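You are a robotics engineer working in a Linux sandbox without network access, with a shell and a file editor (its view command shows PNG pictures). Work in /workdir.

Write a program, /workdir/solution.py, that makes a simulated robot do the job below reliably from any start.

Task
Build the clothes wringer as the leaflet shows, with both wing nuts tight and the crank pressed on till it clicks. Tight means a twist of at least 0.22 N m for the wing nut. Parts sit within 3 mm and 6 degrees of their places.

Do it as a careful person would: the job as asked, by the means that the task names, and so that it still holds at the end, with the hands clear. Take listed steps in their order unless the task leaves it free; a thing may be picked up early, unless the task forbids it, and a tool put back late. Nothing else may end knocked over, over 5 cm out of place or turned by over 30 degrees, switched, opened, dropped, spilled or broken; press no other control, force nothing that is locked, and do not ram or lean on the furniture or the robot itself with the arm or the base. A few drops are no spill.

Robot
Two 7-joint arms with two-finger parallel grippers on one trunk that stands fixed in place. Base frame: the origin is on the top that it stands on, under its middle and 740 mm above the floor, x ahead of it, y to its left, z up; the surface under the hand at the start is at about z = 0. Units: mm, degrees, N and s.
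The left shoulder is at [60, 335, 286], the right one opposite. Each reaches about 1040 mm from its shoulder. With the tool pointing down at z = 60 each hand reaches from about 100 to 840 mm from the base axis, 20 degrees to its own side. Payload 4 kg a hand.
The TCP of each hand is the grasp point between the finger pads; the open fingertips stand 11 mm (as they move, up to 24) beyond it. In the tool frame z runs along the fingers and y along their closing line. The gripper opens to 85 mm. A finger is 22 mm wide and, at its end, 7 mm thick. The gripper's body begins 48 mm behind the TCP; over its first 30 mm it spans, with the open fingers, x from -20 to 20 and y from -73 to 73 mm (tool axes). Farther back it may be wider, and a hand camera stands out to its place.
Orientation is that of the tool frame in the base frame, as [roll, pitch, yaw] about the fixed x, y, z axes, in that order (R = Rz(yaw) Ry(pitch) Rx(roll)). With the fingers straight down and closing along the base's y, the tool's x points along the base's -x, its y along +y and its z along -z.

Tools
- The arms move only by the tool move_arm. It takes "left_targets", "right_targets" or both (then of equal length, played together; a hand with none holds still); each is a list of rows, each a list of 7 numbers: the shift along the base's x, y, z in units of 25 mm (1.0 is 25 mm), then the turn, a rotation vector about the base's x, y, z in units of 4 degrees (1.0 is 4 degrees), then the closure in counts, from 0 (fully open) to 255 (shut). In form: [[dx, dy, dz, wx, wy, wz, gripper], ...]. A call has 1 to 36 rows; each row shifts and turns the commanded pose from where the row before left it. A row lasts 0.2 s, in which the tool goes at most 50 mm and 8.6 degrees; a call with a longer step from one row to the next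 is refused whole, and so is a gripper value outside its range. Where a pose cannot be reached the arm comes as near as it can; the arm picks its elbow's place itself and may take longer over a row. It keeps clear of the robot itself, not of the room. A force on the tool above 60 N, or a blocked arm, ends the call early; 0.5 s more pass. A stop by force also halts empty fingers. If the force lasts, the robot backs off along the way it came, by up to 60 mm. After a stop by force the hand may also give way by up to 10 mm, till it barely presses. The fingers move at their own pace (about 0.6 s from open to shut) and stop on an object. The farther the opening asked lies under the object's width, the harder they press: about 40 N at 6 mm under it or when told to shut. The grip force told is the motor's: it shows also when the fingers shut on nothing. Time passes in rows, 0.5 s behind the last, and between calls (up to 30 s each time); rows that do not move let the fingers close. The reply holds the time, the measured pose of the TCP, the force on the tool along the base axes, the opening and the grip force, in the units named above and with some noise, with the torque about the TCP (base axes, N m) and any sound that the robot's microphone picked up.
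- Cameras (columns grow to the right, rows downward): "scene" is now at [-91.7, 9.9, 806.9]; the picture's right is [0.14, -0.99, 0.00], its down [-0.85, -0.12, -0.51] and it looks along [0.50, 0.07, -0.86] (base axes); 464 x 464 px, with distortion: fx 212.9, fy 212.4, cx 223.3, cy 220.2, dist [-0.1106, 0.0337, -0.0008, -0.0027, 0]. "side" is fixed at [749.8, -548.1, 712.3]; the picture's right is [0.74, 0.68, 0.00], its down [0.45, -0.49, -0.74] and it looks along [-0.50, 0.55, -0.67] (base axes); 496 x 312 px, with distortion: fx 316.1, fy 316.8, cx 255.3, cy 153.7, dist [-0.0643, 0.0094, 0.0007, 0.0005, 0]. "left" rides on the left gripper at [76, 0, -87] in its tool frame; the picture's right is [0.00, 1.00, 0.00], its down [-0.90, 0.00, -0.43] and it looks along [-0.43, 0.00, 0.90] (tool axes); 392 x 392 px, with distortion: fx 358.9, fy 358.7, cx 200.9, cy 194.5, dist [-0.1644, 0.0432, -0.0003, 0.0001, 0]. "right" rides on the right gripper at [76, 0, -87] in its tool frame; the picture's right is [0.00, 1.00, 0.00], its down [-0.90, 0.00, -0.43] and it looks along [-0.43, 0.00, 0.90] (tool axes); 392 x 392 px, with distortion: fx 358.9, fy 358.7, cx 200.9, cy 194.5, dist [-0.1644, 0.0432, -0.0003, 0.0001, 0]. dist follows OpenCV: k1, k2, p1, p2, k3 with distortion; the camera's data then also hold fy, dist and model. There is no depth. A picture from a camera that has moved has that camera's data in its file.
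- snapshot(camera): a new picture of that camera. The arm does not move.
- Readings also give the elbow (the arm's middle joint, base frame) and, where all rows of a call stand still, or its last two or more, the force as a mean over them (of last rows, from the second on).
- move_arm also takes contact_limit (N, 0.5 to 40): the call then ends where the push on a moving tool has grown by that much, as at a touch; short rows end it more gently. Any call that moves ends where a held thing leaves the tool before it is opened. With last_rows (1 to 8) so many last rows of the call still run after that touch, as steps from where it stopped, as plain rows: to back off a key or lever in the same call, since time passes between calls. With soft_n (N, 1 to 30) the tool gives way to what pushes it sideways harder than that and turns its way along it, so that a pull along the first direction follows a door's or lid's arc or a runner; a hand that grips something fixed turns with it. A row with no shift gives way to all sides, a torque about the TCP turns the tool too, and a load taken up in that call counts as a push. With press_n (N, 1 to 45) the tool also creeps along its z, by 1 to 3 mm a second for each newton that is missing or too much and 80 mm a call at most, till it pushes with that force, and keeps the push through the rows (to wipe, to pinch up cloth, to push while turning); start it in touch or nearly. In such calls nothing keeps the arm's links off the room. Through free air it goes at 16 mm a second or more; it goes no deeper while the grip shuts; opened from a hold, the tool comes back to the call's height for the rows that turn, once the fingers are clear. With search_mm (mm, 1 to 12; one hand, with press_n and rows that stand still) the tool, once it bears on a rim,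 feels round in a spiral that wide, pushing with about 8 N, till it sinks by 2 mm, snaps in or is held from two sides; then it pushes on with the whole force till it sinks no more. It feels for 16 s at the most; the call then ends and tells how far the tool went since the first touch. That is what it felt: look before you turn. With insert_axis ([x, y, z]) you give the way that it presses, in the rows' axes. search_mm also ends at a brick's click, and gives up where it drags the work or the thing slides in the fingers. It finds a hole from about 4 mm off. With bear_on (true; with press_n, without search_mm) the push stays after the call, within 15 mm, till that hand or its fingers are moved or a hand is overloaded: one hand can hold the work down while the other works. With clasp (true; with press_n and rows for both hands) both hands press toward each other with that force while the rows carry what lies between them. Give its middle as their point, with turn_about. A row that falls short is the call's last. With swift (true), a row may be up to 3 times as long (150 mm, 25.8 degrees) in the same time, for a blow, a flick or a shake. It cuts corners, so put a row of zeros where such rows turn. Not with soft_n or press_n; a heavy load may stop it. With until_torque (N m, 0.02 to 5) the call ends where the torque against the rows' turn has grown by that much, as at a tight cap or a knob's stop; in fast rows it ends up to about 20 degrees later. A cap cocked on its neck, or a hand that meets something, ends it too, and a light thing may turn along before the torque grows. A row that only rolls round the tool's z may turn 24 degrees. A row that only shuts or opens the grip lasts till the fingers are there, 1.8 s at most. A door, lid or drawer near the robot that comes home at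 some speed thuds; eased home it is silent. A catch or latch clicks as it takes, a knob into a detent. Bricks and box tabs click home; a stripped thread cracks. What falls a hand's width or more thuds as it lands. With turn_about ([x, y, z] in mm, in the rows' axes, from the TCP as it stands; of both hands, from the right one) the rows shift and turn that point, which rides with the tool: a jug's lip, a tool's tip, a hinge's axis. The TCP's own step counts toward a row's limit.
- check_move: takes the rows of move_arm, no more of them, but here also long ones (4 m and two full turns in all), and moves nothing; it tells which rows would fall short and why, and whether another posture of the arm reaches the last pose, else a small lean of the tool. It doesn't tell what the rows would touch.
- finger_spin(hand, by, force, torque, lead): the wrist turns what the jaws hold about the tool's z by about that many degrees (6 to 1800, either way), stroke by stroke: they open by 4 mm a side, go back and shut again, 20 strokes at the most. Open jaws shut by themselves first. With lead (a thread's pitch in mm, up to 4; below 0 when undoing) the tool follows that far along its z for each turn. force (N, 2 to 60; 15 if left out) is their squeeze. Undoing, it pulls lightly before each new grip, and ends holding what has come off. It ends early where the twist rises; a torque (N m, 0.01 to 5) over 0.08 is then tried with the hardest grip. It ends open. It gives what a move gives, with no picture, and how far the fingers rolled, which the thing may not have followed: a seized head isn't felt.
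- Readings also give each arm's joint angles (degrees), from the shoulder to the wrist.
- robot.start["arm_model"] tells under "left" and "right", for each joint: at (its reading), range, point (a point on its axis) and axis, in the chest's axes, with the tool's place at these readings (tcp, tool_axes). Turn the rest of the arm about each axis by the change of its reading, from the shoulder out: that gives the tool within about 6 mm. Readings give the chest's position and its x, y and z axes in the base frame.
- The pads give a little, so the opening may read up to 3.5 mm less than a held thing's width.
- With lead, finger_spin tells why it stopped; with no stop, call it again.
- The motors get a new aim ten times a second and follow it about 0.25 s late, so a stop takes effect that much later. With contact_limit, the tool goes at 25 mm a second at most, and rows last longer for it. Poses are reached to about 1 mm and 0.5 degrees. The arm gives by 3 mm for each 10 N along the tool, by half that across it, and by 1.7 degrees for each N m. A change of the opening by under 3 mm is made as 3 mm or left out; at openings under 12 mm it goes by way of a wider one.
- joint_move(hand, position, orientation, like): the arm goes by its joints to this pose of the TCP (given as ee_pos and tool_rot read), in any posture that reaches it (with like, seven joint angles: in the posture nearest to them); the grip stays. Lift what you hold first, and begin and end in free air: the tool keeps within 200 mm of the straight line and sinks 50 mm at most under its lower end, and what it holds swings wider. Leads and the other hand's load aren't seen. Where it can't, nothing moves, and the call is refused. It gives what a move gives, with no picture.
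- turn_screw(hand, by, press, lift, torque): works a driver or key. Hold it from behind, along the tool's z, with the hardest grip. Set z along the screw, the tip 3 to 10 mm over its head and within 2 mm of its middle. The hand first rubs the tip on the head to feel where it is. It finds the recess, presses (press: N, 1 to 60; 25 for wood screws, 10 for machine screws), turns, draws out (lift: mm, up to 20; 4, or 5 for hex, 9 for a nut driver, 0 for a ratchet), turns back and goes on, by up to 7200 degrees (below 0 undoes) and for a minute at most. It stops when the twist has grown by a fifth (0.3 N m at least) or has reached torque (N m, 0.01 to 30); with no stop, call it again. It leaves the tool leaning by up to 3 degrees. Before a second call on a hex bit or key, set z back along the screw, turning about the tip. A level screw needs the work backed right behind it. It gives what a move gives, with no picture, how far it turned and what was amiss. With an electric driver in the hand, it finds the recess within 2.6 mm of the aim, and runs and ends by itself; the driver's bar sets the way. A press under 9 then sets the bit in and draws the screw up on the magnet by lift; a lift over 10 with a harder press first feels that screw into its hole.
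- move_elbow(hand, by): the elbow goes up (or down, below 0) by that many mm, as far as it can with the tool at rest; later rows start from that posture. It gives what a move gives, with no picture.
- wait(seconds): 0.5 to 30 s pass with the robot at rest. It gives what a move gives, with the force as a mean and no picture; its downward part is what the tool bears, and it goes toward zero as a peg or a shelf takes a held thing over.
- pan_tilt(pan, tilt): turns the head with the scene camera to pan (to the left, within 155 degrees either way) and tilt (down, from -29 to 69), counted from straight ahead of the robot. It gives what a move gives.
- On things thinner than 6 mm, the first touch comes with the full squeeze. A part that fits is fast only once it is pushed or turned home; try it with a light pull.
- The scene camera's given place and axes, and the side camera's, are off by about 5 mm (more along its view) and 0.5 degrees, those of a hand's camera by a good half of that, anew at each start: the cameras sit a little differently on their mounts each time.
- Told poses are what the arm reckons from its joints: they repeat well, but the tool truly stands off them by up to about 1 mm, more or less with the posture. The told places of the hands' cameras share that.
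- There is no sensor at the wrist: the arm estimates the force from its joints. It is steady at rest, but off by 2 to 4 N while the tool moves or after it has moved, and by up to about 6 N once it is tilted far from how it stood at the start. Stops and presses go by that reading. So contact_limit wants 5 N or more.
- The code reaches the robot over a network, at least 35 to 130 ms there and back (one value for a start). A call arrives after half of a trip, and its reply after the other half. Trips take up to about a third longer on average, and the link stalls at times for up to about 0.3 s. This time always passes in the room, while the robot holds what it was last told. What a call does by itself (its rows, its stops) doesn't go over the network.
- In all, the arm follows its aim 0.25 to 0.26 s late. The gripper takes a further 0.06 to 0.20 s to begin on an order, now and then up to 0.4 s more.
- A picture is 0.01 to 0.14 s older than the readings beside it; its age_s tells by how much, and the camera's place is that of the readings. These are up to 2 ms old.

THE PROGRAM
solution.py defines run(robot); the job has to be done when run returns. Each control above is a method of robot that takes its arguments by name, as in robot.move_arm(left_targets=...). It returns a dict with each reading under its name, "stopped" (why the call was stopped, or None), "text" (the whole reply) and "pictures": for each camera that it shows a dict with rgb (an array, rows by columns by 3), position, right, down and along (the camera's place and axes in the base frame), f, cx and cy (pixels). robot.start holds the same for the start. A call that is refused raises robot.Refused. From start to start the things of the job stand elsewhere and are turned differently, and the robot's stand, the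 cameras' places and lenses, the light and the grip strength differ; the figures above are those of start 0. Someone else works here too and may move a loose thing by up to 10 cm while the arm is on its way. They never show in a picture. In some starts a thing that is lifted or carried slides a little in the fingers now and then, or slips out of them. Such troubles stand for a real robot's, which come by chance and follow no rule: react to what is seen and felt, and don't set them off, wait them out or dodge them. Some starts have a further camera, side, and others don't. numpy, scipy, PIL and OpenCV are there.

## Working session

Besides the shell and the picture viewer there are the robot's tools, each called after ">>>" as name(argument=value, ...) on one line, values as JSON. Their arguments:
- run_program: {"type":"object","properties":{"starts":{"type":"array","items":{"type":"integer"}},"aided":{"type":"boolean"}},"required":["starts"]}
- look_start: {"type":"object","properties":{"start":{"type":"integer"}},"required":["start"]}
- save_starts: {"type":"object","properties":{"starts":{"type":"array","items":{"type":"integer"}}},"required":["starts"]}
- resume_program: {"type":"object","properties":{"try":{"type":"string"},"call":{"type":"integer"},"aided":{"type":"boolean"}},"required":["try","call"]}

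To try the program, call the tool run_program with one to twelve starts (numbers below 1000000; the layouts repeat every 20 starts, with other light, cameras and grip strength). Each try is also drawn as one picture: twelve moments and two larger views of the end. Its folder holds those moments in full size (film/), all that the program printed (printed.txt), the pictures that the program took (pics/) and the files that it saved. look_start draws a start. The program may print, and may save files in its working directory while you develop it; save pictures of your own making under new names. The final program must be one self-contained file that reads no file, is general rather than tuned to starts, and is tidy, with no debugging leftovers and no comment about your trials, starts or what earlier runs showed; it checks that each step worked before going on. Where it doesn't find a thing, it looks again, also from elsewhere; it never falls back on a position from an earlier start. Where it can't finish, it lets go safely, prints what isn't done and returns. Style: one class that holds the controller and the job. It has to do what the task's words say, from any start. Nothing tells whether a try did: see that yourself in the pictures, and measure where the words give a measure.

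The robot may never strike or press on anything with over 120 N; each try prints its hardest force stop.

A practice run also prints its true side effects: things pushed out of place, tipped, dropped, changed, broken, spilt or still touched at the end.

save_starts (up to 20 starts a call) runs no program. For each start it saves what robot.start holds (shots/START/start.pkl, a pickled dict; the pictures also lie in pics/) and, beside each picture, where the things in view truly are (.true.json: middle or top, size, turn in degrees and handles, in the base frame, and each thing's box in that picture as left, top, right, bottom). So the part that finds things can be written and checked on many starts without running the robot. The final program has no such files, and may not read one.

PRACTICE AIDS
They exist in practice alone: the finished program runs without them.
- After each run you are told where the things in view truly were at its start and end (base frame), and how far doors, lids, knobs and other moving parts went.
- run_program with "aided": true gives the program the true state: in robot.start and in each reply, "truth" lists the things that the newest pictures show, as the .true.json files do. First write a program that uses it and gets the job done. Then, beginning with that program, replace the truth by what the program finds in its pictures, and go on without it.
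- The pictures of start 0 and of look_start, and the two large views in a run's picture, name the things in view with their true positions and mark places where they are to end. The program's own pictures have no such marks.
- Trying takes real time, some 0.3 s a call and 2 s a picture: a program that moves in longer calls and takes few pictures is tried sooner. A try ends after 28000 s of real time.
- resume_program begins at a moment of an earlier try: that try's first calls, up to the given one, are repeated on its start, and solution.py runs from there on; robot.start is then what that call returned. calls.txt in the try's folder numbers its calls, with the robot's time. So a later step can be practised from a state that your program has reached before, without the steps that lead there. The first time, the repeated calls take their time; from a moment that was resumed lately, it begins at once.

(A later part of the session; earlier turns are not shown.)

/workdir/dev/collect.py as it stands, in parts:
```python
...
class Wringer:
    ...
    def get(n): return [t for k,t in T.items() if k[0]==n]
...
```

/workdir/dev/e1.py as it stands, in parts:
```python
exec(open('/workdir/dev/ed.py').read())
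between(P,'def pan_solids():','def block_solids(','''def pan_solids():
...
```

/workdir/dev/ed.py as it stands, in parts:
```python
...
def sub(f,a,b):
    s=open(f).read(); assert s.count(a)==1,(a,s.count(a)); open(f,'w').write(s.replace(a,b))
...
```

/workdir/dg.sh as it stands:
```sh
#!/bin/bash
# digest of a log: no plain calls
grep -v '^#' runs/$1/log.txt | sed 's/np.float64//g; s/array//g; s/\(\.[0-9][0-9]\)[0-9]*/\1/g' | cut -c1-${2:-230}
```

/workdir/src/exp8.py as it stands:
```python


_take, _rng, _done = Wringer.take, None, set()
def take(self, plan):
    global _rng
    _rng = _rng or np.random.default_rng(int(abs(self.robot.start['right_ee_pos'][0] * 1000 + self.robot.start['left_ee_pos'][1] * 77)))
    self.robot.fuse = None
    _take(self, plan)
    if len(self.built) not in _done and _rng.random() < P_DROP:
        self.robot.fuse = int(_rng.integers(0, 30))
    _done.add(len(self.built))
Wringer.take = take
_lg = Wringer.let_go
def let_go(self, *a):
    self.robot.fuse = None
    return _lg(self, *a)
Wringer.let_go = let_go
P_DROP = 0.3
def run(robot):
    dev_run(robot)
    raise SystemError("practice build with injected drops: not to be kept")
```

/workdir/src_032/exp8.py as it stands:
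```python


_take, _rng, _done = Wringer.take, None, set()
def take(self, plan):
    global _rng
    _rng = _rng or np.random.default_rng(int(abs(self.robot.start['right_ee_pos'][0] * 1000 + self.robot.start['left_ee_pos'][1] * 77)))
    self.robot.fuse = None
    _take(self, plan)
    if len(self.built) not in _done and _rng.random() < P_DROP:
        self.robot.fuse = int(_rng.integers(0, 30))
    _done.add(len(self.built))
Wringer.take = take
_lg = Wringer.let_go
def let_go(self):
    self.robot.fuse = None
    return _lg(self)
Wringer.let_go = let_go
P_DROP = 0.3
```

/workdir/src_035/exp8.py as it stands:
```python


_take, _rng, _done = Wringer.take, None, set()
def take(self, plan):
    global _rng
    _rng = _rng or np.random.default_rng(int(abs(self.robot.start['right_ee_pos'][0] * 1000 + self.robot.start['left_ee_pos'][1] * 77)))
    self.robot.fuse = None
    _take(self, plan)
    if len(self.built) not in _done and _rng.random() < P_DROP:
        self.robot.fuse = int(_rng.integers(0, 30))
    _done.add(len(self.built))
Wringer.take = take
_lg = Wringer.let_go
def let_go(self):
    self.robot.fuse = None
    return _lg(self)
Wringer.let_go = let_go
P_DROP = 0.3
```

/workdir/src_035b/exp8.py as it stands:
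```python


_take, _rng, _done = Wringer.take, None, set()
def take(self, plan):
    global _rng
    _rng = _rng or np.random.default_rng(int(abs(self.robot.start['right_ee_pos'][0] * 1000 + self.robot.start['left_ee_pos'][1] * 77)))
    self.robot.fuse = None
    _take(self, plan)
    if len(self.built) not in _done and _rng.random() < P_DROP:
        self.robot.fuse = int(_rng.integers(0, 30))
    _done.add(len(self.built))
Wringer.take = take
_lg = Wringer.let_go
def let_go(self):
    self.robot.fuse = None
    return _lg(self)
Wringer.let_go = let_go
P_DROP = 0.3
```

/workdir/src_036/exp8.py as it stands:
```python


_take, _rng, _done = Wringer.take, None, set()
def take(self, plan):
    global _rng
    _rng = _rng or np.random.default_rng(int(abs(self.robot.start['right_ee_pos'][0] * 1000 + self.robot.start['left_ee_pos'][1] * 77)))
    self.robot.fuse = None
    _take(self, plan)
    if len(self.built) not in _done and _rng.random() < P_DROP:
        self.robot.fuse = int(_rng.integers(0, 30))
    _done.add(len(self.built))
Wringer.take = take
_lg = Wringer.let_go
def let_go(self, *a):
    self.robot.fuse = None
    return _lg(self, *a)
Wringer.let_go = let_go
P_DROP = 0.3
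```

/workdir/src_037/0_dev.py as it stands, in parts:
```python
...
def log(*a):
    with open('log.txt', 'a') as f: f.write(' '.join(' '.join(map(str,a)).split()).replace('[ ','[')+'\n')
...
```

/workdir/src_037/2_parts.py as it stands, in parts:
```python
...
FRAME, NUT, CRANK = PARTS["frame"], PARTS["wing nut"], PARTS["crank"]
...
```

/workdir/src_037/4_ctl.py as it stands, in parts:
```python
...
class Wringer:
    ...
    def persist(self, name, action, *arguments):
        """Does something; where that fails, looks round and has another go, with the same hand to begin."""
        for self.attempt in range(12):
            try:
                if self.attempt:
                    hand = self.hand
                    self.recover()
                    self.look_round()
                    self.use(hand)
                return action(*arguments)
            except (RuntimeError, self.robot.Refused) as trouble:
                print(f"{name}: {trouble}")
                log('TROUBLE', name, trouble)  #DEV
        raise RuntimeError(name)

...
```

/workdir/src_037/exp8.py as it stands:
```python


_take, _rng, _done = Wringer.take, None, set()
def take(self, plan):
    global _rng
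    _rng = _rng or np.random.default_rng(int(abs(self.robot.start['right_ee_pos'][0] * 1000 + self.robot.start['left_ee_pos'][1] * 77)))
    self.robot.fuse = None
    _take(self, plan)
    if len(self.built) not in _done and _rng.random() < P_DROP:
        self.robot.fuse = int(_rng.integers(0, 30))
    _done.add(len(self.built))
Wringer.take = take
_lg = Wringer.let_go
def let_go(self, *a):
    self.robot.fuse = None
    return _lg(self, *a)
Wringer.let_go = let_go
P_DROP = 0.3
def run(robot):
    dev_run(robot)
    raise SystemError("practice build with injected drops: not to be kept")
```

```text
truly, at the start (base frame, mm): wringer frame middle [397.0, 105.0, 101.0], turned -100.0 degrees; drip pan middle [330.0, 343.0, 15.0], turned 0.0 degrees; bearing block middle [237.0, -155.0, 15.0], turned -90.0 degrees; pressure block middle [361.0, -155.0, 18.0], turned -90.0 degrees; bearing block middle [299.0, -155.0, 15.0], turned -90.0 degrees; pressure block middle [423.0, -155.0, 18.0], turned -90.0 degrees; crank roller middle [330.0, 491.0, 24.0], turned -90.0 degrees; top roller middle [315.0, 421.0, 24.0], turned -90.0 degrees; leaf spring middle [330.0, -219.0, 13.0], turned 0.0 degrees; top bar middle [330.0, -301.0, 12.0], turned 0.0 degrees; wing nut middle [244.0, 197.0, 16.0], turned -2.0 degrees; wing nut middle [267.0, 116.0, 13.0], turned -145.0 degrees; wringer crank middle [238.0, 28.0, 17.0], turned -3.0 degrees; wringer leaflet middle [586.0, -172.0, 133.0], turned -89.0 degrees; crank tray middle [240.0, 97.0, 8.0], turned -92.0 degrees; wringer tray middle [330.0, -235.0, 7.0], turned -90.0 degrees
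truly, at the end (base frame, mm): wringer frame middle [397.0, 105.0, 101.0], turned -100.0 degrees; drip pan middle [330.0, 343.0, 15.0], turned 0.0 degrees; bearing block middle [237.0, -155.0, 15.0], turned -90.0 degrees; pressure block middle [361.0, -155.0, 18.0], turned -90.0 degrees; bearing block middle [299.0, -155.0, 15.0], turned -90.0 degrees; pressure block middle [423.0, -155.0, 18.0], turned -90.0 degrees; crank roller middle [330.0, 491.0, 24.0], turned -90.0 degrees; top roller middle [315.0, 421.0, 24.0], turned -90.0 degrees; leaf spring middle [330.0, -219.0, 13.0], turned 0.0 degrees; top bar middle [330.0, -301.0, 12.0], turned 0.0 degrees; wing nut middle [244.0, 197.0, 16.0], turned -2.0 degrees; wing nut middle [267.0, 116.0, 13.0], turned -145.0 degrees; wringer crank middle [238.0, 28.0, 17.0], turned -3.0 degrees; crank tray middle [240.0, 97.0, 8.0], turned -92.0 degrees; roller tray middle [330.0, 415.0, 7.0], turned -90.0 degrees
Traceback (most recent call last):
  File "solution.py", line 191, in dev_run
    try: w.build()
         ~~~~~~~^^
  File "solution.py", line 1707, in build
    self.persist("looking round", self.prepare)
    ~~~~~~~~~~~~^^^^^^^^^^^^^^^^^^^^^^^^^^^^^^^
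  File "solution.py", line 1687, in persist
    return action(*arguments)
  File "solution.py", line 1642, in prepare
    self.use("left")
    ~~~~~~~~^^^^^^^^
  File "solution.py", line 1093, in use
    self.park()
    ~~~~~~~~~^^
  File "solution.py", line 1089, in park
    self.travel(tool_at([300, 520 * SIDE[self.hand], 360], 90 * SIDE[self.hand]))
    ~~~~~~~~~~~^^^^^^^^^^^^^^^^^^^^^^^^^^^^^^^^^^^^^^^^^^^^^^^^^^^^^^^^^^^^^^^^^^
  File "solution.py", line 1077, in travel
    self.move(goal, **({"contact_limit": 20} if self.room(goal, self.reading("opening")) < 30 else {}))
                                                ~~~~~~~~~^^^^^^^^^^^^^^^^^^^^^^^^^^^^^^^
  File "solution.py", line 1265, in room
    things = self.assembly() + self.fixtures + [(t.part, t.pose) for t in self.loose if t is not skip]
             ~~~~~~~~~~~~~^^
  File "solution.py", line 1258, in assembly
    frame = self.frames[self.hand]
            ~~~~~~~~~~~^^^^^^^^^^^
KeyError: 'right'

Traceback (most recent call last):
  File "solution.py", line 1745, in run
    raise SystemError("practice build with injected drops: not to be kept")
SystemError: practice build with injected drops: not to be kept

start 417: the program crashed; ended at 10 s after 3 calls; force stops 0; side effects: none; picture: runs/037_start417/film.png
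truly, at the start (base frame, mm): wringer frame middle [368.0, -40.0, 101.0], turned -85.0 degrees; drip pan middle [330.0, 193.0, 15.0], turned 0.0 degrees; bearing block middle [238.0, -304.0, 15.0], turned -91.0 degrees; pressure block middle [362.0, -306.0, 18.0], turned -91.0 degrees; bearing block middle [302.0, -323.0, 15.0], turned 23.0 degrees; pressure block middle [405.0, -286.0, 18.0], turned 25.0 degrees; crank roller middle [330.0, 341.0, 24.0], turned -90.0 degrees; top roller middle [315.0, 271.0, 24.0], turned -90.0 degrees; leaf spring middle [331.0, -369.0, 13.0], turned -1.0 degrees; top bar middle [330.0, -451.0, 12.0], turned -1.0 degrees; wing nut middle [227.0, 60.0, 16.0], turned 0.0 degrees; wing nut middle [198.0, -14.0, 13.0], turned -83.0 degrees; wringer crank middle [228.0, -109.0, 17.0], turned 0.0 degrees; wringer leaflet middle [590.0, -308.0, 133.0], turned -90.0 degrees; wringer tray middle [330.0, -385.0, 7.0], turned -91.0 degrees; roller tray middle [330.0, 265.0, 7.0], turned -90.0 degrees
truly, at the end (base frame, mm): wringer frame middle [368.0, -40.0, 101.0], turned -85.0 degrees; drip pan middle [330.0, 193.0, 15.0], turned 0.0 degrees; bearing block middle [238.0, -304.0, 15.0], turned -91.0 degrees; pressure block middle [362.0, -306.0, 18.0], turned -91.0 degrees; bearing block middle [302.0, -323.0, 15.0], turned 23.0 degrees; pressure block middle [405.0, -286.0, 18.0], turned 25.0 degrees; crank roller middle [330.0, 341.0, 24.0], turned -90.0 degrees; top roller middle [315.0, 271.0, 24.0], turned -90.0 degrees; leaf spring middle [331.0, -369.0, 13.0], turned -1.0 degrees; top bar middle [330.0, -451.0, 12.0], turned -1.0 degrees; wing nut middle [227.0, 60.0, 16.0], turned 0.0 degrees; wing nut middle [198.0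, -14.0, 13.0], turned -83.0 degrees; wringer crank middle [228.0, -109.0, 17.0], turned 0.0 degrees; wringer tray middle [330.0, -385.0, 7.0], turned -91.0 degrees; wringer leaflet middle [590.0, -308.0, 133.0], turned -90.0 degrees; roller tray middle [330.0, 265.0, 7.0], turned -90.0 degrees
Traceback (most recent call last):
  File "solution.py", line 191, in dev_run
    try: w.build()
         ~~~~~~~^^
  File "solution.py", line 1707, in build
    self.persist("looking round", self.prepare)
    ~~~~~~~~~~~~^^^^^^^^^^^^^^^^^^^^^^^^^^^^^^^
  File "solution.py", line 1687, in persist
    return action(*arguments)
  File "solution.py", line 1642, in prepare
    self.use("left")
    ~~~~~~~~^^^^^^^^
  File "solution.py", line 1093, in use
    self.park()
    ~~~~~~~~~^^
  File "solution.py", line 1089, in park
    self.travel(tool_at([300, 520 * SIDE[self.hand], 360], 90 * SIDE[self.hand]))
    ~~~~~~~~~~~^^^^^^^^^^^^^^^^^^^^^^^^^^^^^^^^^^^^^^^^^^^^^^^^^^^^^^^^^^^^^^^^^^
  File "solution.py", line 1077, in travel
    self.move(goal, **({"contact_limit": 20} if self.room(goal, self.reading("opening")) < 30 else {}))
                                                ~~~~~~~~~^^^^^^^^^^^^^^^^^^^^^^^^^^^^^^^
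  File "solution.py", line 1265, in room
    things = self.assembly() + self.fixtures + [(t.part, t.pose) for t in self.loose if t is not skip]
             ~~~~~~~~~~~~~^^
  File "solution.py", line 1258, in assembly
    frame = self.frames[self.hand]
            ~~~~~~~~~~~^^^^^^^^^^^
KeyError: 'right'

Traceback (most recent call last):
  File "solution.py", line 1745, in run
    raise SystemError("practice build with injected drops: not to be kept")
SystemError: practice build with injected drops: not to be kept

start 405: the program crashed; ended at 6 s after 3 calls; force stops 0; side effects: none; picture: runs/037_start405/film.png
truly, at the start (base frame, mm): wringer frame middle [349.0, 118.0, 101.0], turned -92.0 degrees; drip pan middle [280.0, 343.0, 15.0], turned 0.0 degrees; bearing block middle [187.0, -155.0, 15.0], turned -90.0 degrees; pressure block middle [294.0, -150.0, 18.0], turned 51.0 degrees; bearing block middle [249.0, -155.0, 15.0], turned -90.0 degrees; pressure block middle [346.0, -172.0, 18.0], turned -55.0 degrees; crank roller middle [280.0, 491.0, 24.0], turned -90.0 degrees; top roller middle [265.0, 421.0, 24.0], turned -90.0 degrees; leaf spring middle [280.0, -219.0, 13.0], turned 0.0 degrees; top bar middle [280.0, -301.0, 12.0], turned 0.0 degrees; wing nut middle [186.0, 200.0, 16.0], turned 2.0 degrees; wing nut middle [200.0, 141.0, 13.0], turned -74.0 degrees; wringer crank middle [193.0, 31.0, 17.0], turned 2.0 degrees; wringer leaflet middle [545.0, -155.0, 133.0], turned -90.0 degrees; wringer tray middle [280.0, -235.0, 7.0], turned -90.0 degrees; crank tray middle [190.0, 100.0, 8.0], turned -88.0 degrees
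truly, at the end (base frame, mm): wringer frame middle [349.0, 118.0, 101.0], turned -92.0 degrees; drip pan middle [280.0, 343.0, 15.0], turned 0.0 degrees; bearing block middle [187.0, -155.0, 15.0], turned -90.0 degrees; pressure block middle [294.0, -150.0, 18.0], turned 51.0 degrees; bearing block middle [249.0, -155.0, 15.0], turned -90.0 degrees; pressure block middle [346.0, -172.0, 18.0], turned -55.0 degrees; crank roller middle [280.0, 491.0, 24.0], turned -90.0 degrees; top roller middle [265.0, 421.0, 24.0], turned -90.0 degrees; leaf spring middle [280.0, -219.0, 13.0], turned 0.0 degrees; top bar middle [280.0, -301.0, 12.0], turned 0.0 degrees; wing nut middle [186.0, 200.0, 16.0], turned 2.0 degrees; wing nut middle [200.0, 141.0, 13.0], turned -74.0 degrees; wringer crank middle [193.0, 31.0, 17.0], turned 2.0 degrees; roller tray middle [280.0, 415.0, 7.0], turned -90.0 degrees; crank tray middle [190.0, 100.0, 8.0], turned -88.0 degrees
Traceback (most recent call last):
  File "solution.py", line 191, in dev_run
    try: w.build()
         ~~~~~~~^^
  File "solution.py", line 1707, in build
    self.persist("looking round", self.prepare)
    ~~~~~~~~~~~~^^^^^^^^^^^^^^^^^^^^^^^^^^^^^^^
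  File "solution.py", line 1687, in persist
    return action(*arguments)
  File "solution.py", line 1642, in prepare
    self.use("left")
    ~~~~~~~~^^^^^^^^
  File "solution.py", line 1093, in use
    self.park()
    ~~~~~~~~~^^
  File "solution.py", line 1089, in park
    self.travel(tool_at([300, 520 * SIDE[self.hand], 360], 90 * SIDE[self.hand]))
    ~~~~~~~~~~~^^^^^^^^^^^^^^^^^^^^^^^^^^^^^^^^^^^^^^^^^^^^^^^^^^^^^^^^^^^^^^^^^^
  File "solution.py", line 1077, in travel
    self.move(goal, **({"contact_limit": 20} if self.room(goal, self.reading("opening")) < 30 else {}))
                                                ~~~~~~~~~^^^^^^^^^^^^^^^^^^^^^^^^^^^^^^^
  File "solution.py", line 1265, in room
    things = self.assembly() + self.fixtures + [(t.part, t.pose) for t in self.loose if t is not skip]
             ~~~~~~~~~~~~~^^
  File "solution.py", line 1258, in assembly
    frame = self.frames[self.hand]
            ~~~~~~~~~~~^^^^^^^^^^^
KeyError: 'right'

Traceback (most recent call last):
  File "solution.py", line 1745, in run
    raise SystemError("practice build with injected drops: not to be kept")
SystemError: practice build with injected drops: not to be kept

start 409: the program crashed; ended at 9 s after 3 calls; force stops 0; side effects: none; picture: runs/037_start409/film.png
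truly, at the start (base frame, mm): wringer frame middle [319.0, -60.0, 101.0], turned -80.0 degrees; drip pan middle [280.0, 193.0, 15.0], turned 0.0 degrees; bearing block middle [187.0, -305.0, 15.0], turned -90.0 degrees; pressure block middle [320.0, -296.0, 18.0], turned 89.0 degrees; bearing block middle [249.0, -305.0, 15.0], turned -90.0 degrees; pressure block middle [391.0, -325.0, 18.0], turned -2.0 degrees; crank roller middle [280.0, 341.0, 24.0], turned -90.0 degrees; top roller middle [265.0, 271.0, 24.0], turned -90.0 degrees; leaf spring middle [280.0, -369.0, 13.0], turned 0.0 degrees; top bar middle [280.0, -451.0, 12.0], turned 0.0 degrees; wing nut middle [177.0, 60.0, 16.0], turned 0.0 degrees; wing nut middle [144.0, -47.0, 13.0], turned 177.0 degrees; wringer crank middle [178.0, -109.0, 17.0], turned 0.0 degrees; wringer leaflet middle [541.0, -304.0, 133.0], turned -91.0 degrees; wringer tray middle [280.0, -385.0, 7.0], turned -90.0 degrees
truly, at the end (base frame, mm): wringer frame middle [319.0, -60.0, 101.0], turned -80.0 degrees; drip pan middle [280.0, 193.0, 15.0], turned 0.0 degrees; bearing block middle [187.0, -305.0, 15.0], turned -90.0 degrees; pressure block middle [320.0, -296.0, 18.0], turned 89.0 degrees; bearing block middle [249.0, -305.0, 15.0], turned -90.0 degrees; pressure block middle [391.0, -325.0, 18.0], turned -2.0 degrees; crank roller middle [280.0, 341.0, 24.0], turned -90.0 degrees; top roller middle [265.0, 271.0, 24.0], turned -90.0 degrees; leaf spring middle [280.0, -369.0, 13.0], turned 0.0 degrees; top bar middle [280.0, -451.0, 12.0], turned 0.0 degrees; wing nut middle [177.0, 60.0, 16.0], turned 0.0 degrees; wing nut middle [144.0, -47.0, 13.0], turned 177.0 degrees; wringer crank middle [178.0,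 -109.0, 17.0], turned 0.0 degrees; wringer tray middle [280.0, -385.0, 7.0], turned -90.0 degrees; wringer leaflet middle [541.0, -304.0, 133.0], turned -91.0 degrees
Traceback (most recent call last):
  File "solution.py", line 191, in dev_run
    try: w.build()
         ~~~~~~~^^
  File "solution.py", line 1707, in build
    self.persist("looking round", self.prepare)
    ~~~~~~~~~~~~^^^^^^^^^^^^^^^^^^^^^^^^^^^^^^^
  File "solution.py", line 1687, in persist
    return action(*arguments)
  File "solution.py", line 1642, in prepare
    self.use("left")
    ~~~~~~~~^^^^^^^^
  File "solution.py", line 1093, in use
    self.park()
    ~~~~~~~~~^^
  File "solution.py", line 1089, in park
    self.travel(tool_at([300, 520 * SIDE[self.hand], 360], 90 * SIDE[self.hand]))
    ~~~~~~~~~~~^^^^^^^^^^^^^^^^^^^^^^^^^^^^^^^^^^^^^^^^^^^^^^^^^^^^^^^^^^^^^^^^^^
  File "solution.py", line 1077, in travel
    self.move(goal, **({"contact_limit": 20} if self.room(goal, self.reading("opening")) < 30 else {}))
                                                ~~~~~~~~~^^^^^^^^^^^^^^^^^^^^^^^^^^^^^^^
  File "solution.py", line 1265, in room
    things = self.assembly() + self.fixtures + [(t.part, t.pose) for t in self.loose if t is not skip]
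             ~~~~~~~~~~~~~^^
  File "solution.py", line 1258, in assembly
    frame = self.frames[self.hand]
            ~~~~~~~~~~~^^^^^^^^^^^
KeyError: 'right'

Traceback (most recent call last):
  File "solution.py", line 1745, in run
    raise SystemError("practice build with injected drops: not to be kept")
SystemError: practice build with injected drops: not to be kept

start 416: the program crashed; ended at 5 s after 2 calls; force stops 0; side effects: none; picture: runs/037_start416/film.png
truly, at the start (base frame, mm): wringer frame middle [361.0, -64.0, 101.0], turned -94.0 degrees; drip pan middle [330.0, 193.0, 15.0], turned 0.0 degrees; bearing block middle [237.0, -305.0, 15.0], turned -90.0 degrees; pressure block middle [361.0, -305.0, 18.0], turned -90.0 degrees; bearing block middle [299.0, -305.0, 15.0], turned -90.0 degrees; pressure block middle [405.0, -320.0, 18.0], turned 51.0 degrees; crank roller middle [330.0, 341.0, 24.0], turned -90.0 degrees; top roller middle [315.0, 271.0, 24.0], turned -90.0 degrees; leaf spring middle [330.0, -369.0, 13.0], turned 0.0 degrees; top bar middle [330.0, -451.0, 12.0], turned 0.0 degrees; wing nut middle [227.0, 60.0, 16.0], turned 0.0 degrees; wing nut middle [165.0, -6.0, 9.0], turned 51.0 degrees; wringer crank middle [228.0, -109.0, 17.0], turned 0.0 degrees; wringer leaflet middle [585.0, -320.0, 133.0], turned -90.0 degrees; wringer tray middle [330.0, -385.0, 7.0], turned -90.0 degrees; roller tray middle [330.0, 265.0, 7.0], turned -90.0 degrees
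truly, at the end (base frame, mm): wringer frame middle [361.0, -64.0, 101.0], turned -94.0 degrees; drip pan middle [330.0, 193.0, 15.0], turned 0.0 degrees; bearing block middle [237.0, -305.0, 15.0], turned -90.0 degrees; pressure block middle [361.0, -305.0, 18.0], turned -90.0 degrees; bearing block middle [299.0, -305.0, 15.0], turned -90.0 degrees; pressure block middle [405.0, -320.0, 18.0], turned 51.0 degrees; crank roller middle [330.0, 341.0, 24.0], turned -90.0 degrees; top roller middle [315.0, 271.0, 24.0], turned -90.0 degrees; leaf spring middle [330.0, -369.0, 13.0], turned 0.0 degrees; top bar middle [330.0, -451.0, 12.0], turned 0.0 degrees; wing nut middle [227.0, 60.0, 16.0], turned 0.0 degrees; wing nut middle [165.0, -6.0, 9.0], turned 51.0 degrees; wringer crank middle [228.0, -109.0, 17.0], turned 0.0 degrees; wringer tray middle [330.0, -385.0, 7.0], turned -90.0 degrees; roller tray middle [330.0, 265.0, 7.0], turned -90.0 degrees; wringer leaflet middle [585.0, -320.0, 133.0], turned -90.0 degrees
Traceback (most recent call last):
  File "solution.py", line 191, in dev_run
    try: w.build()
         ~~~~~~~^^
  File "solution.py", line 1707, in build
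    self.persist("looking round", self.prepare)
    ~~~~~~~~~~~~^^^^^^^^^^^^^^^^^^^^^^^^^^^^^^^
  File "solution.py", line 1687, in persist
    return action(*arguments)
  File "solution.py", line 1642, in prepare
    self.use("left")
    ~~~~~~~~^^^^^^^^
  File "solution.py", line 1093, in use
    self.park()
    ~~~~~~~~~^^
  File "solution.py", line 1089, in park
    self.travel(tool_at([300, 520 * SIDE[self.hand], 360], 90 * SIDE[self.hand]))
    ~~~~~~~~~~~^^^^^^^^^^^^^^^^^^^^^^^^^^^^^^^^^^^^^^^^^^^^^^^^^^^^^^^^^^^^^^^^^^
  File "solution.py", line 1077, in travel
    self.move(goal, **({"contact_limit": 20} if self.room(goal, self.reading("opening")) < 30 else {}))
                                                ~~~~~~~~~^^^^^^^^^^^^^^^^^^^^^^^^^^^^^^^
  File "solution.py", line 1265, in room
    things = self.assembly() + self.fixtures + [(t.part, t.pose) for t in self.loose if t is not skip]
             ~~~~~~~~~~~~~^^
  File "solution.py", line 1258, in assembly
    frame = self.frames[self.hand]
            ~~~~~~~~~~~^^^^^^^^^^^
KeyError: 'right'

Traceback (most recent call last):
  File "solution.py", line 1745, in run
    raise SystemError("practice build with injected drops: not to be kept")
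SystemError: practice build with injected drops: not to be kept

start 419: the program crashed; ended at 5 s after 3 calls; force stops 0; side effects: none; picture: runs/037_start419/film.png
truly, at the start (base frame, mm): wringer frame middle [388.0, -16.0, 101.0], turned -102.0 degrees; drip pan middle [330.0, 243.0, 15.0], turned 0.0 degrees; bearing block middle [237.0, -255.0, 15.0], turned -90.0 degrees; pressure block middle [361.0, -255.0, 18.0], turned -90.0 degrees; bearing block middle [295.0, -231.0, 15.0], turned 83.0 degrees; pressure block middle [423.0, -255.0, 18.0], turned -90.0 degrees; crank roller middle [330.0, 391.0, 24.0], turned -90.0 degrees; top roller middle [315.0, 321.0, 24.0], turned -90.0 degrees; leaf spring middle [330.0, -319.0, 13.0], turned 0.0 degrees; top bar middle [330.0, -401.0, 12.0], turned 0.0 degrees; wing nut middle [227.0, 110.0, 16.0], turned 0.0 degrees; wing nut middle [258.0, 17.0, 13.0], turned 90.0 degrees; wringer crank middle [228.0, -59.0, 17.0], turned 0.0 degrees; wringer leaflet middle [585.0, -270.0, 133.0], turned -90.0 degrees; wringer tray middle [330.0, -335.0, 7.0], turned -90.0 degrees; crank tray middle [227.0, 10.0, 8.0], turned -90.0 degrees
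truly, at the end (base frame, mm): wringer frame middle [388.0, -16.0, 101.0], turned -102.0 degrees; drip pan middle [330.0, 243.0, 15.0], turned 0.0 degrees; bearing block middle [237.0, -255.0, 15.0], turned -90.0 degrees; pressure block middle [361.0, -255.0, 18.0], turned -90.0 degrees; bearing block middle [295.0, -231.0, 15.0], turned 83.0 degrees; pressure block middle [423.0, -255.0, 18.0], turned -90.0 degrees; crank roller middle [330.0, 391.0, 24.0], turned -90.0 degrees; top roller middle [315.0, 321.0, 24.0], turned -90.0 degrees; leaf spring middle [330.0, -319.0, 13.0], turned 0.0 degrees; top bar middle [330.0, -401.0, 12.0], turned 0.0 degrees; wing nut middle [227.0, 110.0, 16.0], turned 0.0 degrees; wing nut middle [258.0, 17.0, 13.0], turned 90.0 degrees; wringer crank middle [228.0, -59.0, 17.0], turned 0.0 degrees; crank tray middle [227.0, 10.0, 8.0], turned -90.0 degrees; wringer tray middle [330.0, -335.0, 7.0], turned -90.0 degrees; roller tray middle [330.0, 315.0, 7.0], turned -90.0 degrees
Traceback (most recent call last):
  File "solution.py", line 191, in dev_run
    try: w.build()
         ~~~~~~~^^
  File "solution.py", line 1707, in build
    self.persist("looking round", self.prepare)
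    ~~~~~~~~~~~~^^^^^^^^^^^^^^^^^^^^^^^^^^^^^^^
  File "solution.py", line 1687, in persist
    return action(*arguments)
  File "solution.py", line 1642, in prepare
    self.use("left")
    ~~~~~~~~^^^^^^^^
  File "solution.py", line 1093, in use
    self.park()
    ~~~~~~~~~^^
  File "solution.py", line 1089, in park
    self.travel(tool_at([300, 520 * SIDE[self.hand], 360], 90 * SIDE[self.hand]))
    ~~~~~~~~~~~^^^^^^^^^^^^^^^^^^^^^^^^^^^^^^^^^^^^^^^^^^^^^^^^^^^^^^^^^^^^^^^^^^
  File "solution.py", line 1077, in travel
    self.move(goal, **({"contact_limit": 20} if self.room(goal, self.reading("opening")) < 30 else {}))
                                                ~~~~~~~~~^^^^^^^^^^^^^^^^^^^^^^^^^^^^^^^
  File "solution.py", line 1265, in room
    things = self.assembly() + self.fixtures + [(t.part, t.pose) for t in self.loose if t is not skip]
             ~~~~~~~~~~~~~^^
  File "solution.py", line 1258, in assembly
    frame = self.frames[self.hand]
            ~~~~~~~~~~~^^^^^^^^^^^
KeyError: 'right'

Traceback (most recent call last):
  File "solution.py", line 1745, in run
    raise SystemError("practice build with injected drops: not to be kept")
SystemError: practice build with injected drops: not to be kept
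```

```bash
cd /workdir; python3 - <<'E'
exec(open('dev/ed.py').read())
sub(C,'''        frame = self.frames[self.hand]
        return [(FRAME, frame)] + [(part, frame @ place) for part, place in self.built]
''','''        frame = self.frames.get(self.hand)
        return [] if frame is None else [(FRAME, frame)] + [(part, frame @ place) for part, place in self.built]
''')
sub(C,'''            except (RuntimeError, self.robot.Refused) as trouble:
                print(f"{name}: {trouble}")
                log('TROUBLE', name, trouble)  #DEV
''','''            except (RuntimeError, ValueError, cv2.error, self.robot.Refused) as trouble:
                print(f"{name}: {trouble}")
                log('TROUBLE', name, trouble, '' if isinstance(trouble, RuntimeError) else __import__('traceback').format_exc())  #DEV
''')
sub('/workdir/src/exp8.py',"    raise SystemError(","    __import__('sys').tracebacklimit = 0\n    raise SystemError(")
E
./ex.sh "" exp8.py; rm -r src_037; cp -r src src_038
```

```text
(no output)
```

>>> run_program(starts=[400,402], aided=true)

```text
start 400: the program crashed; ended at 3329 s after 1584 calls; force stops 0; side effects: wr pan was dropped, not set down; wr upper was dropped, not set down; wr bearing1 was dropped, not set down; wr spring was dropped, not set down; picture: runs/038_start400/film.png
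truly, at the start (base frame, mm): wringer frame middle [385.0, 101.0, 101.0], turned -4.0 degrees; drip pan middle [280.0, 293.0, 15.0], turned 0.0 degrees; bearing block middle [187.0, -205.0, 15.0], turned -90.0 degrees; pressure block middle [311.0, -205.0, 18.0], turned -90.0 degrees; bearing block middle [249.0, -205.0, 15.0], turned -90.0 degrees; pressure block middle [358.0, -180.0, 18.0], turned 85.0 degrees; crank roller middle [280.0, 441.0, 24.0], turned -90.0 degrees; top roller middle [265.0, 371.0, 24.0], turned -90.0 degrees; leaf spring middle [280.0, -269.0, 13.0], turned 0.0 degrees; top bar middle [280.0, -351.0, 12.0], turned 0.0 degrees; wing nut middle [177.0, 160.0, 16.0], turned 0.0 degrees; wing nut middle [177.0, 88.0, 16.0], turned 0.0 degrees; wringer crank middle [178.0, -9.0, 17.0], turned 0.0 degrees; wringer leaflet middle [535.0, -220.0, 133.0], turned -90.0 degrees; roller tray middle [280.0, 365.0, 7.0], turned -90.0 degrees; wringer tray middle [280.0, -285.0, 7.0], turned -90.0 degrees
truly, at the end (base frame, mm): wringer frame middle [385.0, 101.0, 101.0], turned -4.0 degrees; drip pan middle [386.0, 100.0, 26.0], turned 176.0 degrees; bearing block middle [481.0, 95.0, 56.0], turned 176.0 degrees; pressure block middle [480.0, 95.0, 132.0], turned -3.0 degrees; bearing block middle [290.0, 108.0, 56.0], turned 177.0 degrees; pressure block middle [290.0, 108.0, 132.0], turned 175.0 degrees; crank roller middle [403.0, 100.0, 73.0], turned -94.0 degrees; top roller middle [384.0, 101.0, 112.0], turned 86.0 degrees; leaf spring middle [281.0, -269.0, 13.0], turned -180.0 degrees; top bar middle [280.0, -351.0, 12.0], turned 0.0 degrees; wing nut middle [177.0, 160.0, 16.0], turned 0.0 degrees; wing nut middle [177.0, 88.0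, 16.0], turned 0.0 degrees; wringer crank middle [178.0, -9.0, 17.0], turned 0.0 degrees; roller tray middle [282.0, 376.0, 7.0], turned -89.0 degrees; wringer tray middle [280.0, -285.0, 7.0], turned -90.0 degrees
drip pan: it slipped out of the fingers
bearing block: it slipped out of the fingers
top roller: it slipped out of the fingers
pressure block: it slipped out of the fingers
leaf spring: it slipped out of the fingers
leaf spring: it does not lie so that it can be fitted
leaf spring: no hand can get at it
leaf spring: no hand can get at it
leaf spring: no hand can get at it
leaf spring: no hand can get at it
leaf spring: no hand can get at it
leaf spring: no hand can get at it
leaf spring: no hand can get at it
leaf spring: no hand can get at it
leaf spring: no hand can get at it
leaf spring: no hand can get at it
Not done: leaf spring, top bar, wing nut, wing nut, crank
SystemError: practice build with injected drops: not to be kept

start 402: the program crashed; ended at 2107 s after 964 calls; force stops 0; side effects: none; picture: runs/038_start402/film.png
truly, at the start (base frame, mm): wringer frame middle [393.0, 77.0, 101.0], turned -78.0 degrees; drip pan middle [330.0, 293.0, 15.0], turned 0.0 degrees; bearing block middle [237.0, -205.0, 15.0], turned -90.0 degrees; pressure block middle [361.0, -205.0, 18.0], turned -90.0 degrees; bearing block middle [299.0, -205.0, 15.0], turned -90.0 degrees; pressure block middle [440.0, -225.0, 18.0], turned -166.0 degrees; crank roller middle [330.0, 441.0, 24.0], turned -90.0 degrees; top roller middle [315.0, 371.0, 24.0], turned -90.0 degrees; leaf spring middle [330.0, -269.0, 13.0], turned 0.0 degrees; top bar middle [330.0, -351.0, 12.0], turned 0.0 degrees; wing nut middle [238.0, 158.0, 16.0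], turned -2.0 degrees; wing nut middle [236.0, 86.0, 16.0], turned -2.0 degrees; wringer crank middle [234.0, -11.0, 17.0], turned -2.0 degrees; wringer leaflet middle [590.0, -223.0, 133.0], turned -91.0 degrees; roller tray middle [330.0, 365.0, 7.0], turned -90.0 degrees; crank tray middle [235.0, 58.0, 8.0], turned -92.0 degrees
truly, at the end (base frame, mm): wringer frame middle [393.0, 77.0, 101.0], turned -78.0 degrees; drip pan middle [395.0, 76.0, 26.0], turned 102.0 degrees; bearing block middle [414.0, -17.0, 56.0], turned -78.0 degrees; pressure block middle [373.0, 170.0, 132.0], turned 102.0 degrees; bearing block middle [374.0, 169.0, 56.0], turned 102.0 degrees; pressure block middle [413.0, -16.0, 132.0], turned 102.0 degrees; crank roller middle [390.0, 93.0, 73.0], turned 12.0 degrees; top roller middle [393.0, 76.0, 112.0], turned -168.0 degrees; leaf spring middle [392.0, 78.0, 154.0], turned 102.0 degrees; top bar middle [394.0, 78.0, 174.0], turned 102.0 degrees; wing nut middle [431.0, -13.0, 193.0], turned -60.0 degrees; wing nut middle [356.0, 166.0, 193.0], turned 23.0 degrees; wringer crank middle [362.0, 236.0, 49.0], turned 13.0 degrees; roller tray middle [330.0, 365.0, 7.0], turned -90.0 degrees; wringer tray middle [330.0, -285.0, 7.0], turned -90.0 degrees
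crank: it slipped out of the fingers
The wringer is built.
SystemError: practice build with injected drops: not to be kept
```

```bash
cd /workdir; ./dg.sh 038_start400 210 | grep -n "" | sed -n '/KEEP leaf/,$p' | grep -v "found\|unsure\|watch" | head -70
```

```text
206:==== KEEP leaf spring 802
207:inspect leaf spring [280.87 -269.02 4.19] 180 [0. 0.02 1. ] False [0.93 0.95 740. ] TRUE [280.0, -269.0, 13.0] y0.0 t0 d[0.87 -0.02 -0.19]
208:plan leaf spring 0.42 left 0.06 ((0.00), 0) 0 lean [-1.22 -9.8 0. ] [-0.68 -9.98 0. ] w 26 180 176
209:near [0.09 1.2 -0.02] [280.96 -267.82 4.18] [0. 0. 90.] 0.99 TRUE [280.0, -269.0, 13.0] y0.0 t0 d[0.97 1.17 -0.18]
210:near [-0.09 -0.02 -0.02] [280.87 -267.85 4.15] [0.02 -0. 89.98] 0.99 TRUE [280.0, -269.0, 13.0] y0.0 t0 d[0.88 1.15 -0.15]
211:held [-0.23 -0.03 -0.34 0.02 -0.02 -0.2 ] seen [-0.33 -0.04 -0.06 0.01 0.14 -0.2 ] 0.96 0.95 TRUE [280.0, -268.0, 13.0] y0.0 t0 d[0.98 1.65 -0.15]
212:INJECTED DROP
213:TROUBLE leaf spring it slipped out of the fingers
220:SEATED leaf spring 3 True 8.6 [-0.64 2.2 -8.26 -2.21 -0.05 -1.77] [0.67 0.88] TRUE [382.0, 104.0, 152.0] y-6.0 t174 d[-1.64 -0.88 5.69]
221:inspect leaf spring [381.92 104.67 161.22] 174 [0.1 0.04 -0.99] True [0.93 0.92 869. ] TRUE [382.0, 104.0, 152.0] y-6.0 t174 d[-1.98 -1.41 18.07]
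222:plan leaf spring None 0
223:plan leaf spring 3.26 right 0.01 ((0.01), 8) 3.0 lean [-0.3 -24.32 0. ] [0.22 30. -0. ] w 26 -6 180
224:near [0.72 -0.76 -0.02] [382.64 103.91 161.2 ] [5.64 2.23 -83.93] 0.88 TRUE [382.0, 104.0, 152.0] y-6.0 t174 d[-1.15 -0.69 18.16]
225:near [1.25 -0.18 -1.07] [383.89 103.74 160.13] [5.73 1.91 -83.96] 0.88 TRUE [382.0, 104.0, 152.0] y-6.0 t174 d[0.18 -0.51 17.23]
226:held [0.93 0.29 -0.6 0.11 0.66 -0.13] seen [0.67 0.26 -1.39 0.14 0.07 -0.13] 0.79 0.91 TRUE [382.0, 104.0, 152.0] y-6.0 t174 d[-0.77 -0.87 17.14]
227:aside [280.4 -268.99 21.1 180. -0.23 0. ] [-0.04 30.66 0. ]
229:inspect leaf spring [281.04 -269.41 21.25] -1 [0. -0.02 -1. ] False [0.95 0.94 816. ] TRUE [280.0, -269.0, 13.0] y180.0 t180 d[-1.11 -0.11 17.25]
230:plan leaf spring None 0
231:plan leaf spring 4.9 right 0.11 ((0.00), 8) 4.5 lean [1.08 14.77 -0. ] [0.04 15. -0. ] w 26 180 180
232:near [0.24 0.26 0. ] [281.28 -269.14 21.25] [0.01 -0. -89.99] 0.99 TRUE [280.0, -269.0, 13.0] y180.0 t180 d[-1.28 -0.13 17.25]
233:near [-0.7 -0.09 -0.6 ] [280.58 -269.23 20.66] [-0.01 0. -89.99] 0.94 TRUE [280.0, -269.0, 13.0] y180.0 t180 d[-0.58 -0.23 16.66]
234:held [-1.5 0.04 0.33 0.12 0.11 -0.09] seen [-1.48 0.05 0.27 0.13 0.17 -0.08] 0.97 0.99 TRUE [280.0, -269.0, 13.0] y180.0 t180 d[-0.5 -0.08 16.66]
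235:aside [280.4 -268.99 21.1 180. -0.23 0. ] [-0.08 15.11 0. ]
237:inspect leaf spring [281.34 -269.24 21.84] 180 [-0.01 0.01 -1. ] False [0.96 0.94 798. ] TRUE [281.0, -269.0, 13.0] y180.0 t180 d[0.5 0.03 17.83]
238:plan leaf spring None 0
239:plan leaf spring 6.48 right 0.01 ((0.00), 8) 6.0 lean [0.7 14.48 -0. ] [0.04 15. -0. ] w 26 180 180
240:near [0.89 0.19 -0.1 ] [282.22 -269.06 21.73] [-0.01 0. -89.99] 1.0 TRUE [281.0, -269.0, 13.0] y180.0 t180 d[1.23 0.05 17.73]
241:near [-0.74 0.27 -0.63] [281.49 -268.79 21.1 ] [0.01 -0. -89.99] 0.96 TRUE [281.0, -269.0, 13.0] y180.0 t180 d[0.48 -0.21 17.1 ]
242:held [-0.33 0.03 1.34 0.12 0.07 0.05] seen [-0.42 0.04 1.7 0.14 0. 0.05] 0.95 0.96 TRUE [281.0, -269.0, 13.0] y180.0 t180 d[0.47 0.1 17.1 ]
243:aside [280.4 -268.99 21.1 -0.23 -180. -0. ] [-0.09 15.07 0. ]
245:inspect leaf spring [279.8 -271.04 21.22] -180 [-0. 0. -1.] False [0.95 0.94 798. ] TRUE [279.0, -271.0, 13.0] y-179.0 t180 d[0.83 0.01 17.22]
246:plan leaf spring None 0
247:plan leaf spring None 2624
248:plan leaf spring 9.45 right 0.07 ((0.00), 8) 7.5 lean [0. -0. 0.] [-0.12 0.12 0. ] w 26 180 180
249:near [-0.01 1.22 0.02] [279.79 -269.82 21.24] [-0. -0. -90.] 0.99 TRUE [279.0, -271.0, 13.0] y-179.0 t180 d[0.8 -1.17 17.24]
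250:near [-0.21 -0.8 0.12] [279.58 -270.62 21.36] [-0. -0.02 -89.98] 0.97 TRUE [279.0, -271.0, 13.0] y-179.0 t180 d[0.59 -0.37 17.36]
251:held [-1.09 0.02 0.14 0.23 0.06 0.54] seen [-1.16 0. 0.73 0.23 -0.07 0.52] 0.96 0.97 TRUE [279.0, -271.0, 13.0] y180.0 t180 d[0.91 -0.15 17.35]
252:aside [280.4 -268.99 21.1 -0.23 -180. -0. ] [-0.34 0.18 0. ]
254:TROUBLE leaf spring it does not lie so that it can be fitted
261:SEATED leaf spring 3 False 8.2 [-2.48 -5.86 -5.1 -3.08 0.17 -0.12] [0.41 0. ] TRUE [281.0, -269.0, 13.0] y-180.0 t180 d[-74.49 -363.87 -156.56]
262:inspect leaf spring [281.19 -268.93 21.72] 0 [0.01 -0.03 -1. ] False [0.92 0.94 822. ] TRUE [281.0, -269.0, 13.0] y-180.0 t180 d[-0.3 0.58 17.71]
263:plan leaf spring None 0
264:plan leaf spring None 2496
265:plan leaf spring None 13056
266:TROUBLE leaf spring no hand can get at it
273:SEATED leaf spring 3 False 1.1 [1.1 -0.03 0.31 -1.45 1.85 0.4 ] [0.38 0. ] TRUE [281.0, -269.0, 13.0] y-180.0 t180 d[-76.89 -373.09 -154.01]
274:inspect leaf spring [281.28 -268.96 21.64] 0 [0. -0. -1.] False [0.97 0.95 795. ] TRUE [281.0, -269.0, 13.0] y-180.0 t180 d[-0.34 0.05 17.64]
275:plan leaf spring None 0
276:plan leaf spring None 2624
277:plan leaf spring None 12160
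278:TROUBLE leaf spring no hand can get at it
285:SEATED leaf spring 3 False 6.6 [1.94 -5.69 -2.62 -1.78 0.53 3.69] [0.38 0. ] TRUE [281.0, -269.0, 13.0] y-180.0 t180 d[-102.45 -361.36 -151.26]
286:inspect leaf spring [281.37 -268.8 22.21] 180 [-0.01 -0. -1. ] False [0.97 0.94 813. ] TRUE [281.0, -269.0, 13.0] y-180.0 t180 d[0.55 -0.16 18.2 ]
287:plan leaf spring None 0
288:plan leaf spring None 2880
289:plan leaf spring None 12416
290:TROUBLE leaf spring no hand can get at it
297:SEATED leaf spring 3 False 2.0 [1.79 -0.41 -0.74 -0.15 1.41 0.58] [0.34 0. ] TRUE [281.0, -269.0, 13.0] y-180.0 t180 d[-80.09 -375.86 -143.88]
298:inspect leaf spring [394.56 115.64 18.41] 177 [0.18 -0.05 0.98] True [0.84 0.6 327. ] TRUE [281.0, -269.0, 13.0] y-180.0 t180 d[88.35 391.28 -12.08]
299:plan leaf spring None 0
300:plan leaf spring None 0
301:plan leaf spring None 0
302:TROUBLE leaf spring no hand can get at it
309:SEATED leaf spring 3 False 4.4 [-1.3 4.02 -1.18 0.5 -0.97 0.09] [0.36 0. ] TRUE [281.0, -269.0, 13.0] y-180.0 t180 d[-79.9 -382.33 -135.76]
310:inspect leaf spring [281.18 -269.15 22.14] 0 [0. -0.03 -1. ] False [0.94 0.94 884. ] TRUE [281.0, -269.0, 13.0] y-180.0 t180 d[-0.2 0.39 18.13]
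311:plan leaf spring None 0
312:plan leaf spring None 2496
313:plan leaf spring None 12672
314:TROUBLE leaf spring no hand can get at it
321:SEATED leaf spring 3 False 7.1 [2.65 6.03 -2.64 2.15 1.27 0.23] [0.36 0. ] TRUE [281.0, -269.0, 13.0] y-180.0 t180 d[-79.1 -387.99 -126.31]
```

```bash
cd /workdir; ./dg.sh 038_start402 210 | sed -n '/KEEP crank [0-9]/,$p' | grep -v "found\|unsure\|watch"; ls runs/038_start400 | grep inspect.jpg | tail -22 | tr '\n' ' '
```

```text
==== KEEP crank 790
inspect crank [212.3 24.47 17.32] -91 [0.07 0.99 0.12] True [0.8 0.93 858. ] TRUE [234.0, -11.0, 17.0] y-2.0 t85 d[-0.34 -0.42 1.03]
plan crank 0.86 right 0.04 ((0.06), 0) 0 lean [-3.79 6.78 0. ] [8.84 -41.57 0. ] w 9 -1 -168
near [-0.77 0.4 0.21] [211.53 24.87 17.53] [4.15 82.85 5.81] 0.93 TRUE [234.0, -11.0, 17.0] y-2.0 t85 d[0.02 -0.56 0.24]
near [-0.11 -0.04 -0.35] [211.42 24.83 17.18] [3.97 83.11 5.61] 0.87 TRUE [234.0, -11.0, 17.0] y-2.0 t85 d[0.01 -0.2 0.17]
held [0.65 -0.17 0.83 -0.22 -0.12 -0. ] seen [0.59 -0.16 1.09 -0.22 -0.35 0.04] 0.82 0.82 TRUE [234.0, -11.0, 17.0] y-2.0 t85 d[-0.26 -0.15 -0.09]
INJECTED DROP
TROUBLE crank it slipped out of the fingers
SEATED crank 3 False 4.6 [-4.08 0.55 -2.1 110.68 -4.25 -3.13] [0.23 0.24] TRUE [318.0, 81.0, 20.0] y43.0 t85 d[-94.84 -85.19 -80.5 ]
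inspect crank [277.74 90.24 11.91] -48 [0.1 0.97 -0.21] True [0.82 0.88 850. ] TRUE [318.0, 81.0, 20.0] y43.0 t85 d[0.05 8.12 -0.9 ]
plan crank 1.06 right 0.05 ((0.06), 0) 0 lean [4.11 -13.05 0. ] [8.84 -41.57 0. ] w 9 42 -168
near [-0.02 0.64 0.17] [277.71 90.89 12.09] [4.63 76.28 -12.89] 0.85 TRUE [318.0, 81.0, 20.0] y43.0 t85 d[0.36 8. -0.52]
near [0.08 0.13 -0.49] [277.8 91.02 11.59] [4.51 75.81 -13.42] 0.89 TRUE [318.0, 81.0, 20.0] y43.0 t85 d[0.43 8.5 -0.56]
held [0.99 -0.01 0.29 -0.18 -0.2 0.02] seen [0.99 -0.03 0.07 -0.21 0.05 -0.03] 0.84 0.84 TRUE [317.0, 81.0, 20.0] y43.0 t85 d[-0.26 8.66 -0.18]
frame [0. -0. 0. 0. -0. -0.01] [(1.0)]
guide [0. -0. 0. 0. -0. -0.01]
frame [-0.58 -0.13 0.04 0. -0. -0.03] [(1.0), (0.71)]
guide [1.98 0.6 -0.1 0. 0. -0.03]
POKE crank [0. 0.] -0.49
SEATED crank 3 True 3.1 [-2.68 -0.75 -1.31 44.78 0.14 -0.92] [0.82 0.9 ] TRUE [345.0, 230.0, 56.0] y-168.0 t90 d[-0.61 -16.19 -5.81]
HANG -2.15 44.77 -3.5
SEATED crank 3 True 1.4 [-0.6 -1.21 0.5 -3.25 0.23 0.16] [0.81 0.93] TRUE [362.0, 236.0, 49.0] y13.0 t90 d[70.18 25.32 -22.38]
END 2107.3
o1300_inspect.jpg o1352_inspect.jpg o1403_inspect.jpg o1457_inspect.jpg o1515_inspect.jpg o1572_inspect.jpg o179_inspect.jpg o259_inspect.jpg o320_inspect.jpg o359_inspect.jpg o404_inspect.jpg o454_inspect.jpg o517_inspect.jpg o564_inspect.jpg o637_inspect.jpg o691_inspect.jpg o728_inspect.jpg o766_inspect.jpg o815_inspect.jpg o895_inspect.jpg o932_inspect.jpg o967_inspect.jpg 
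```

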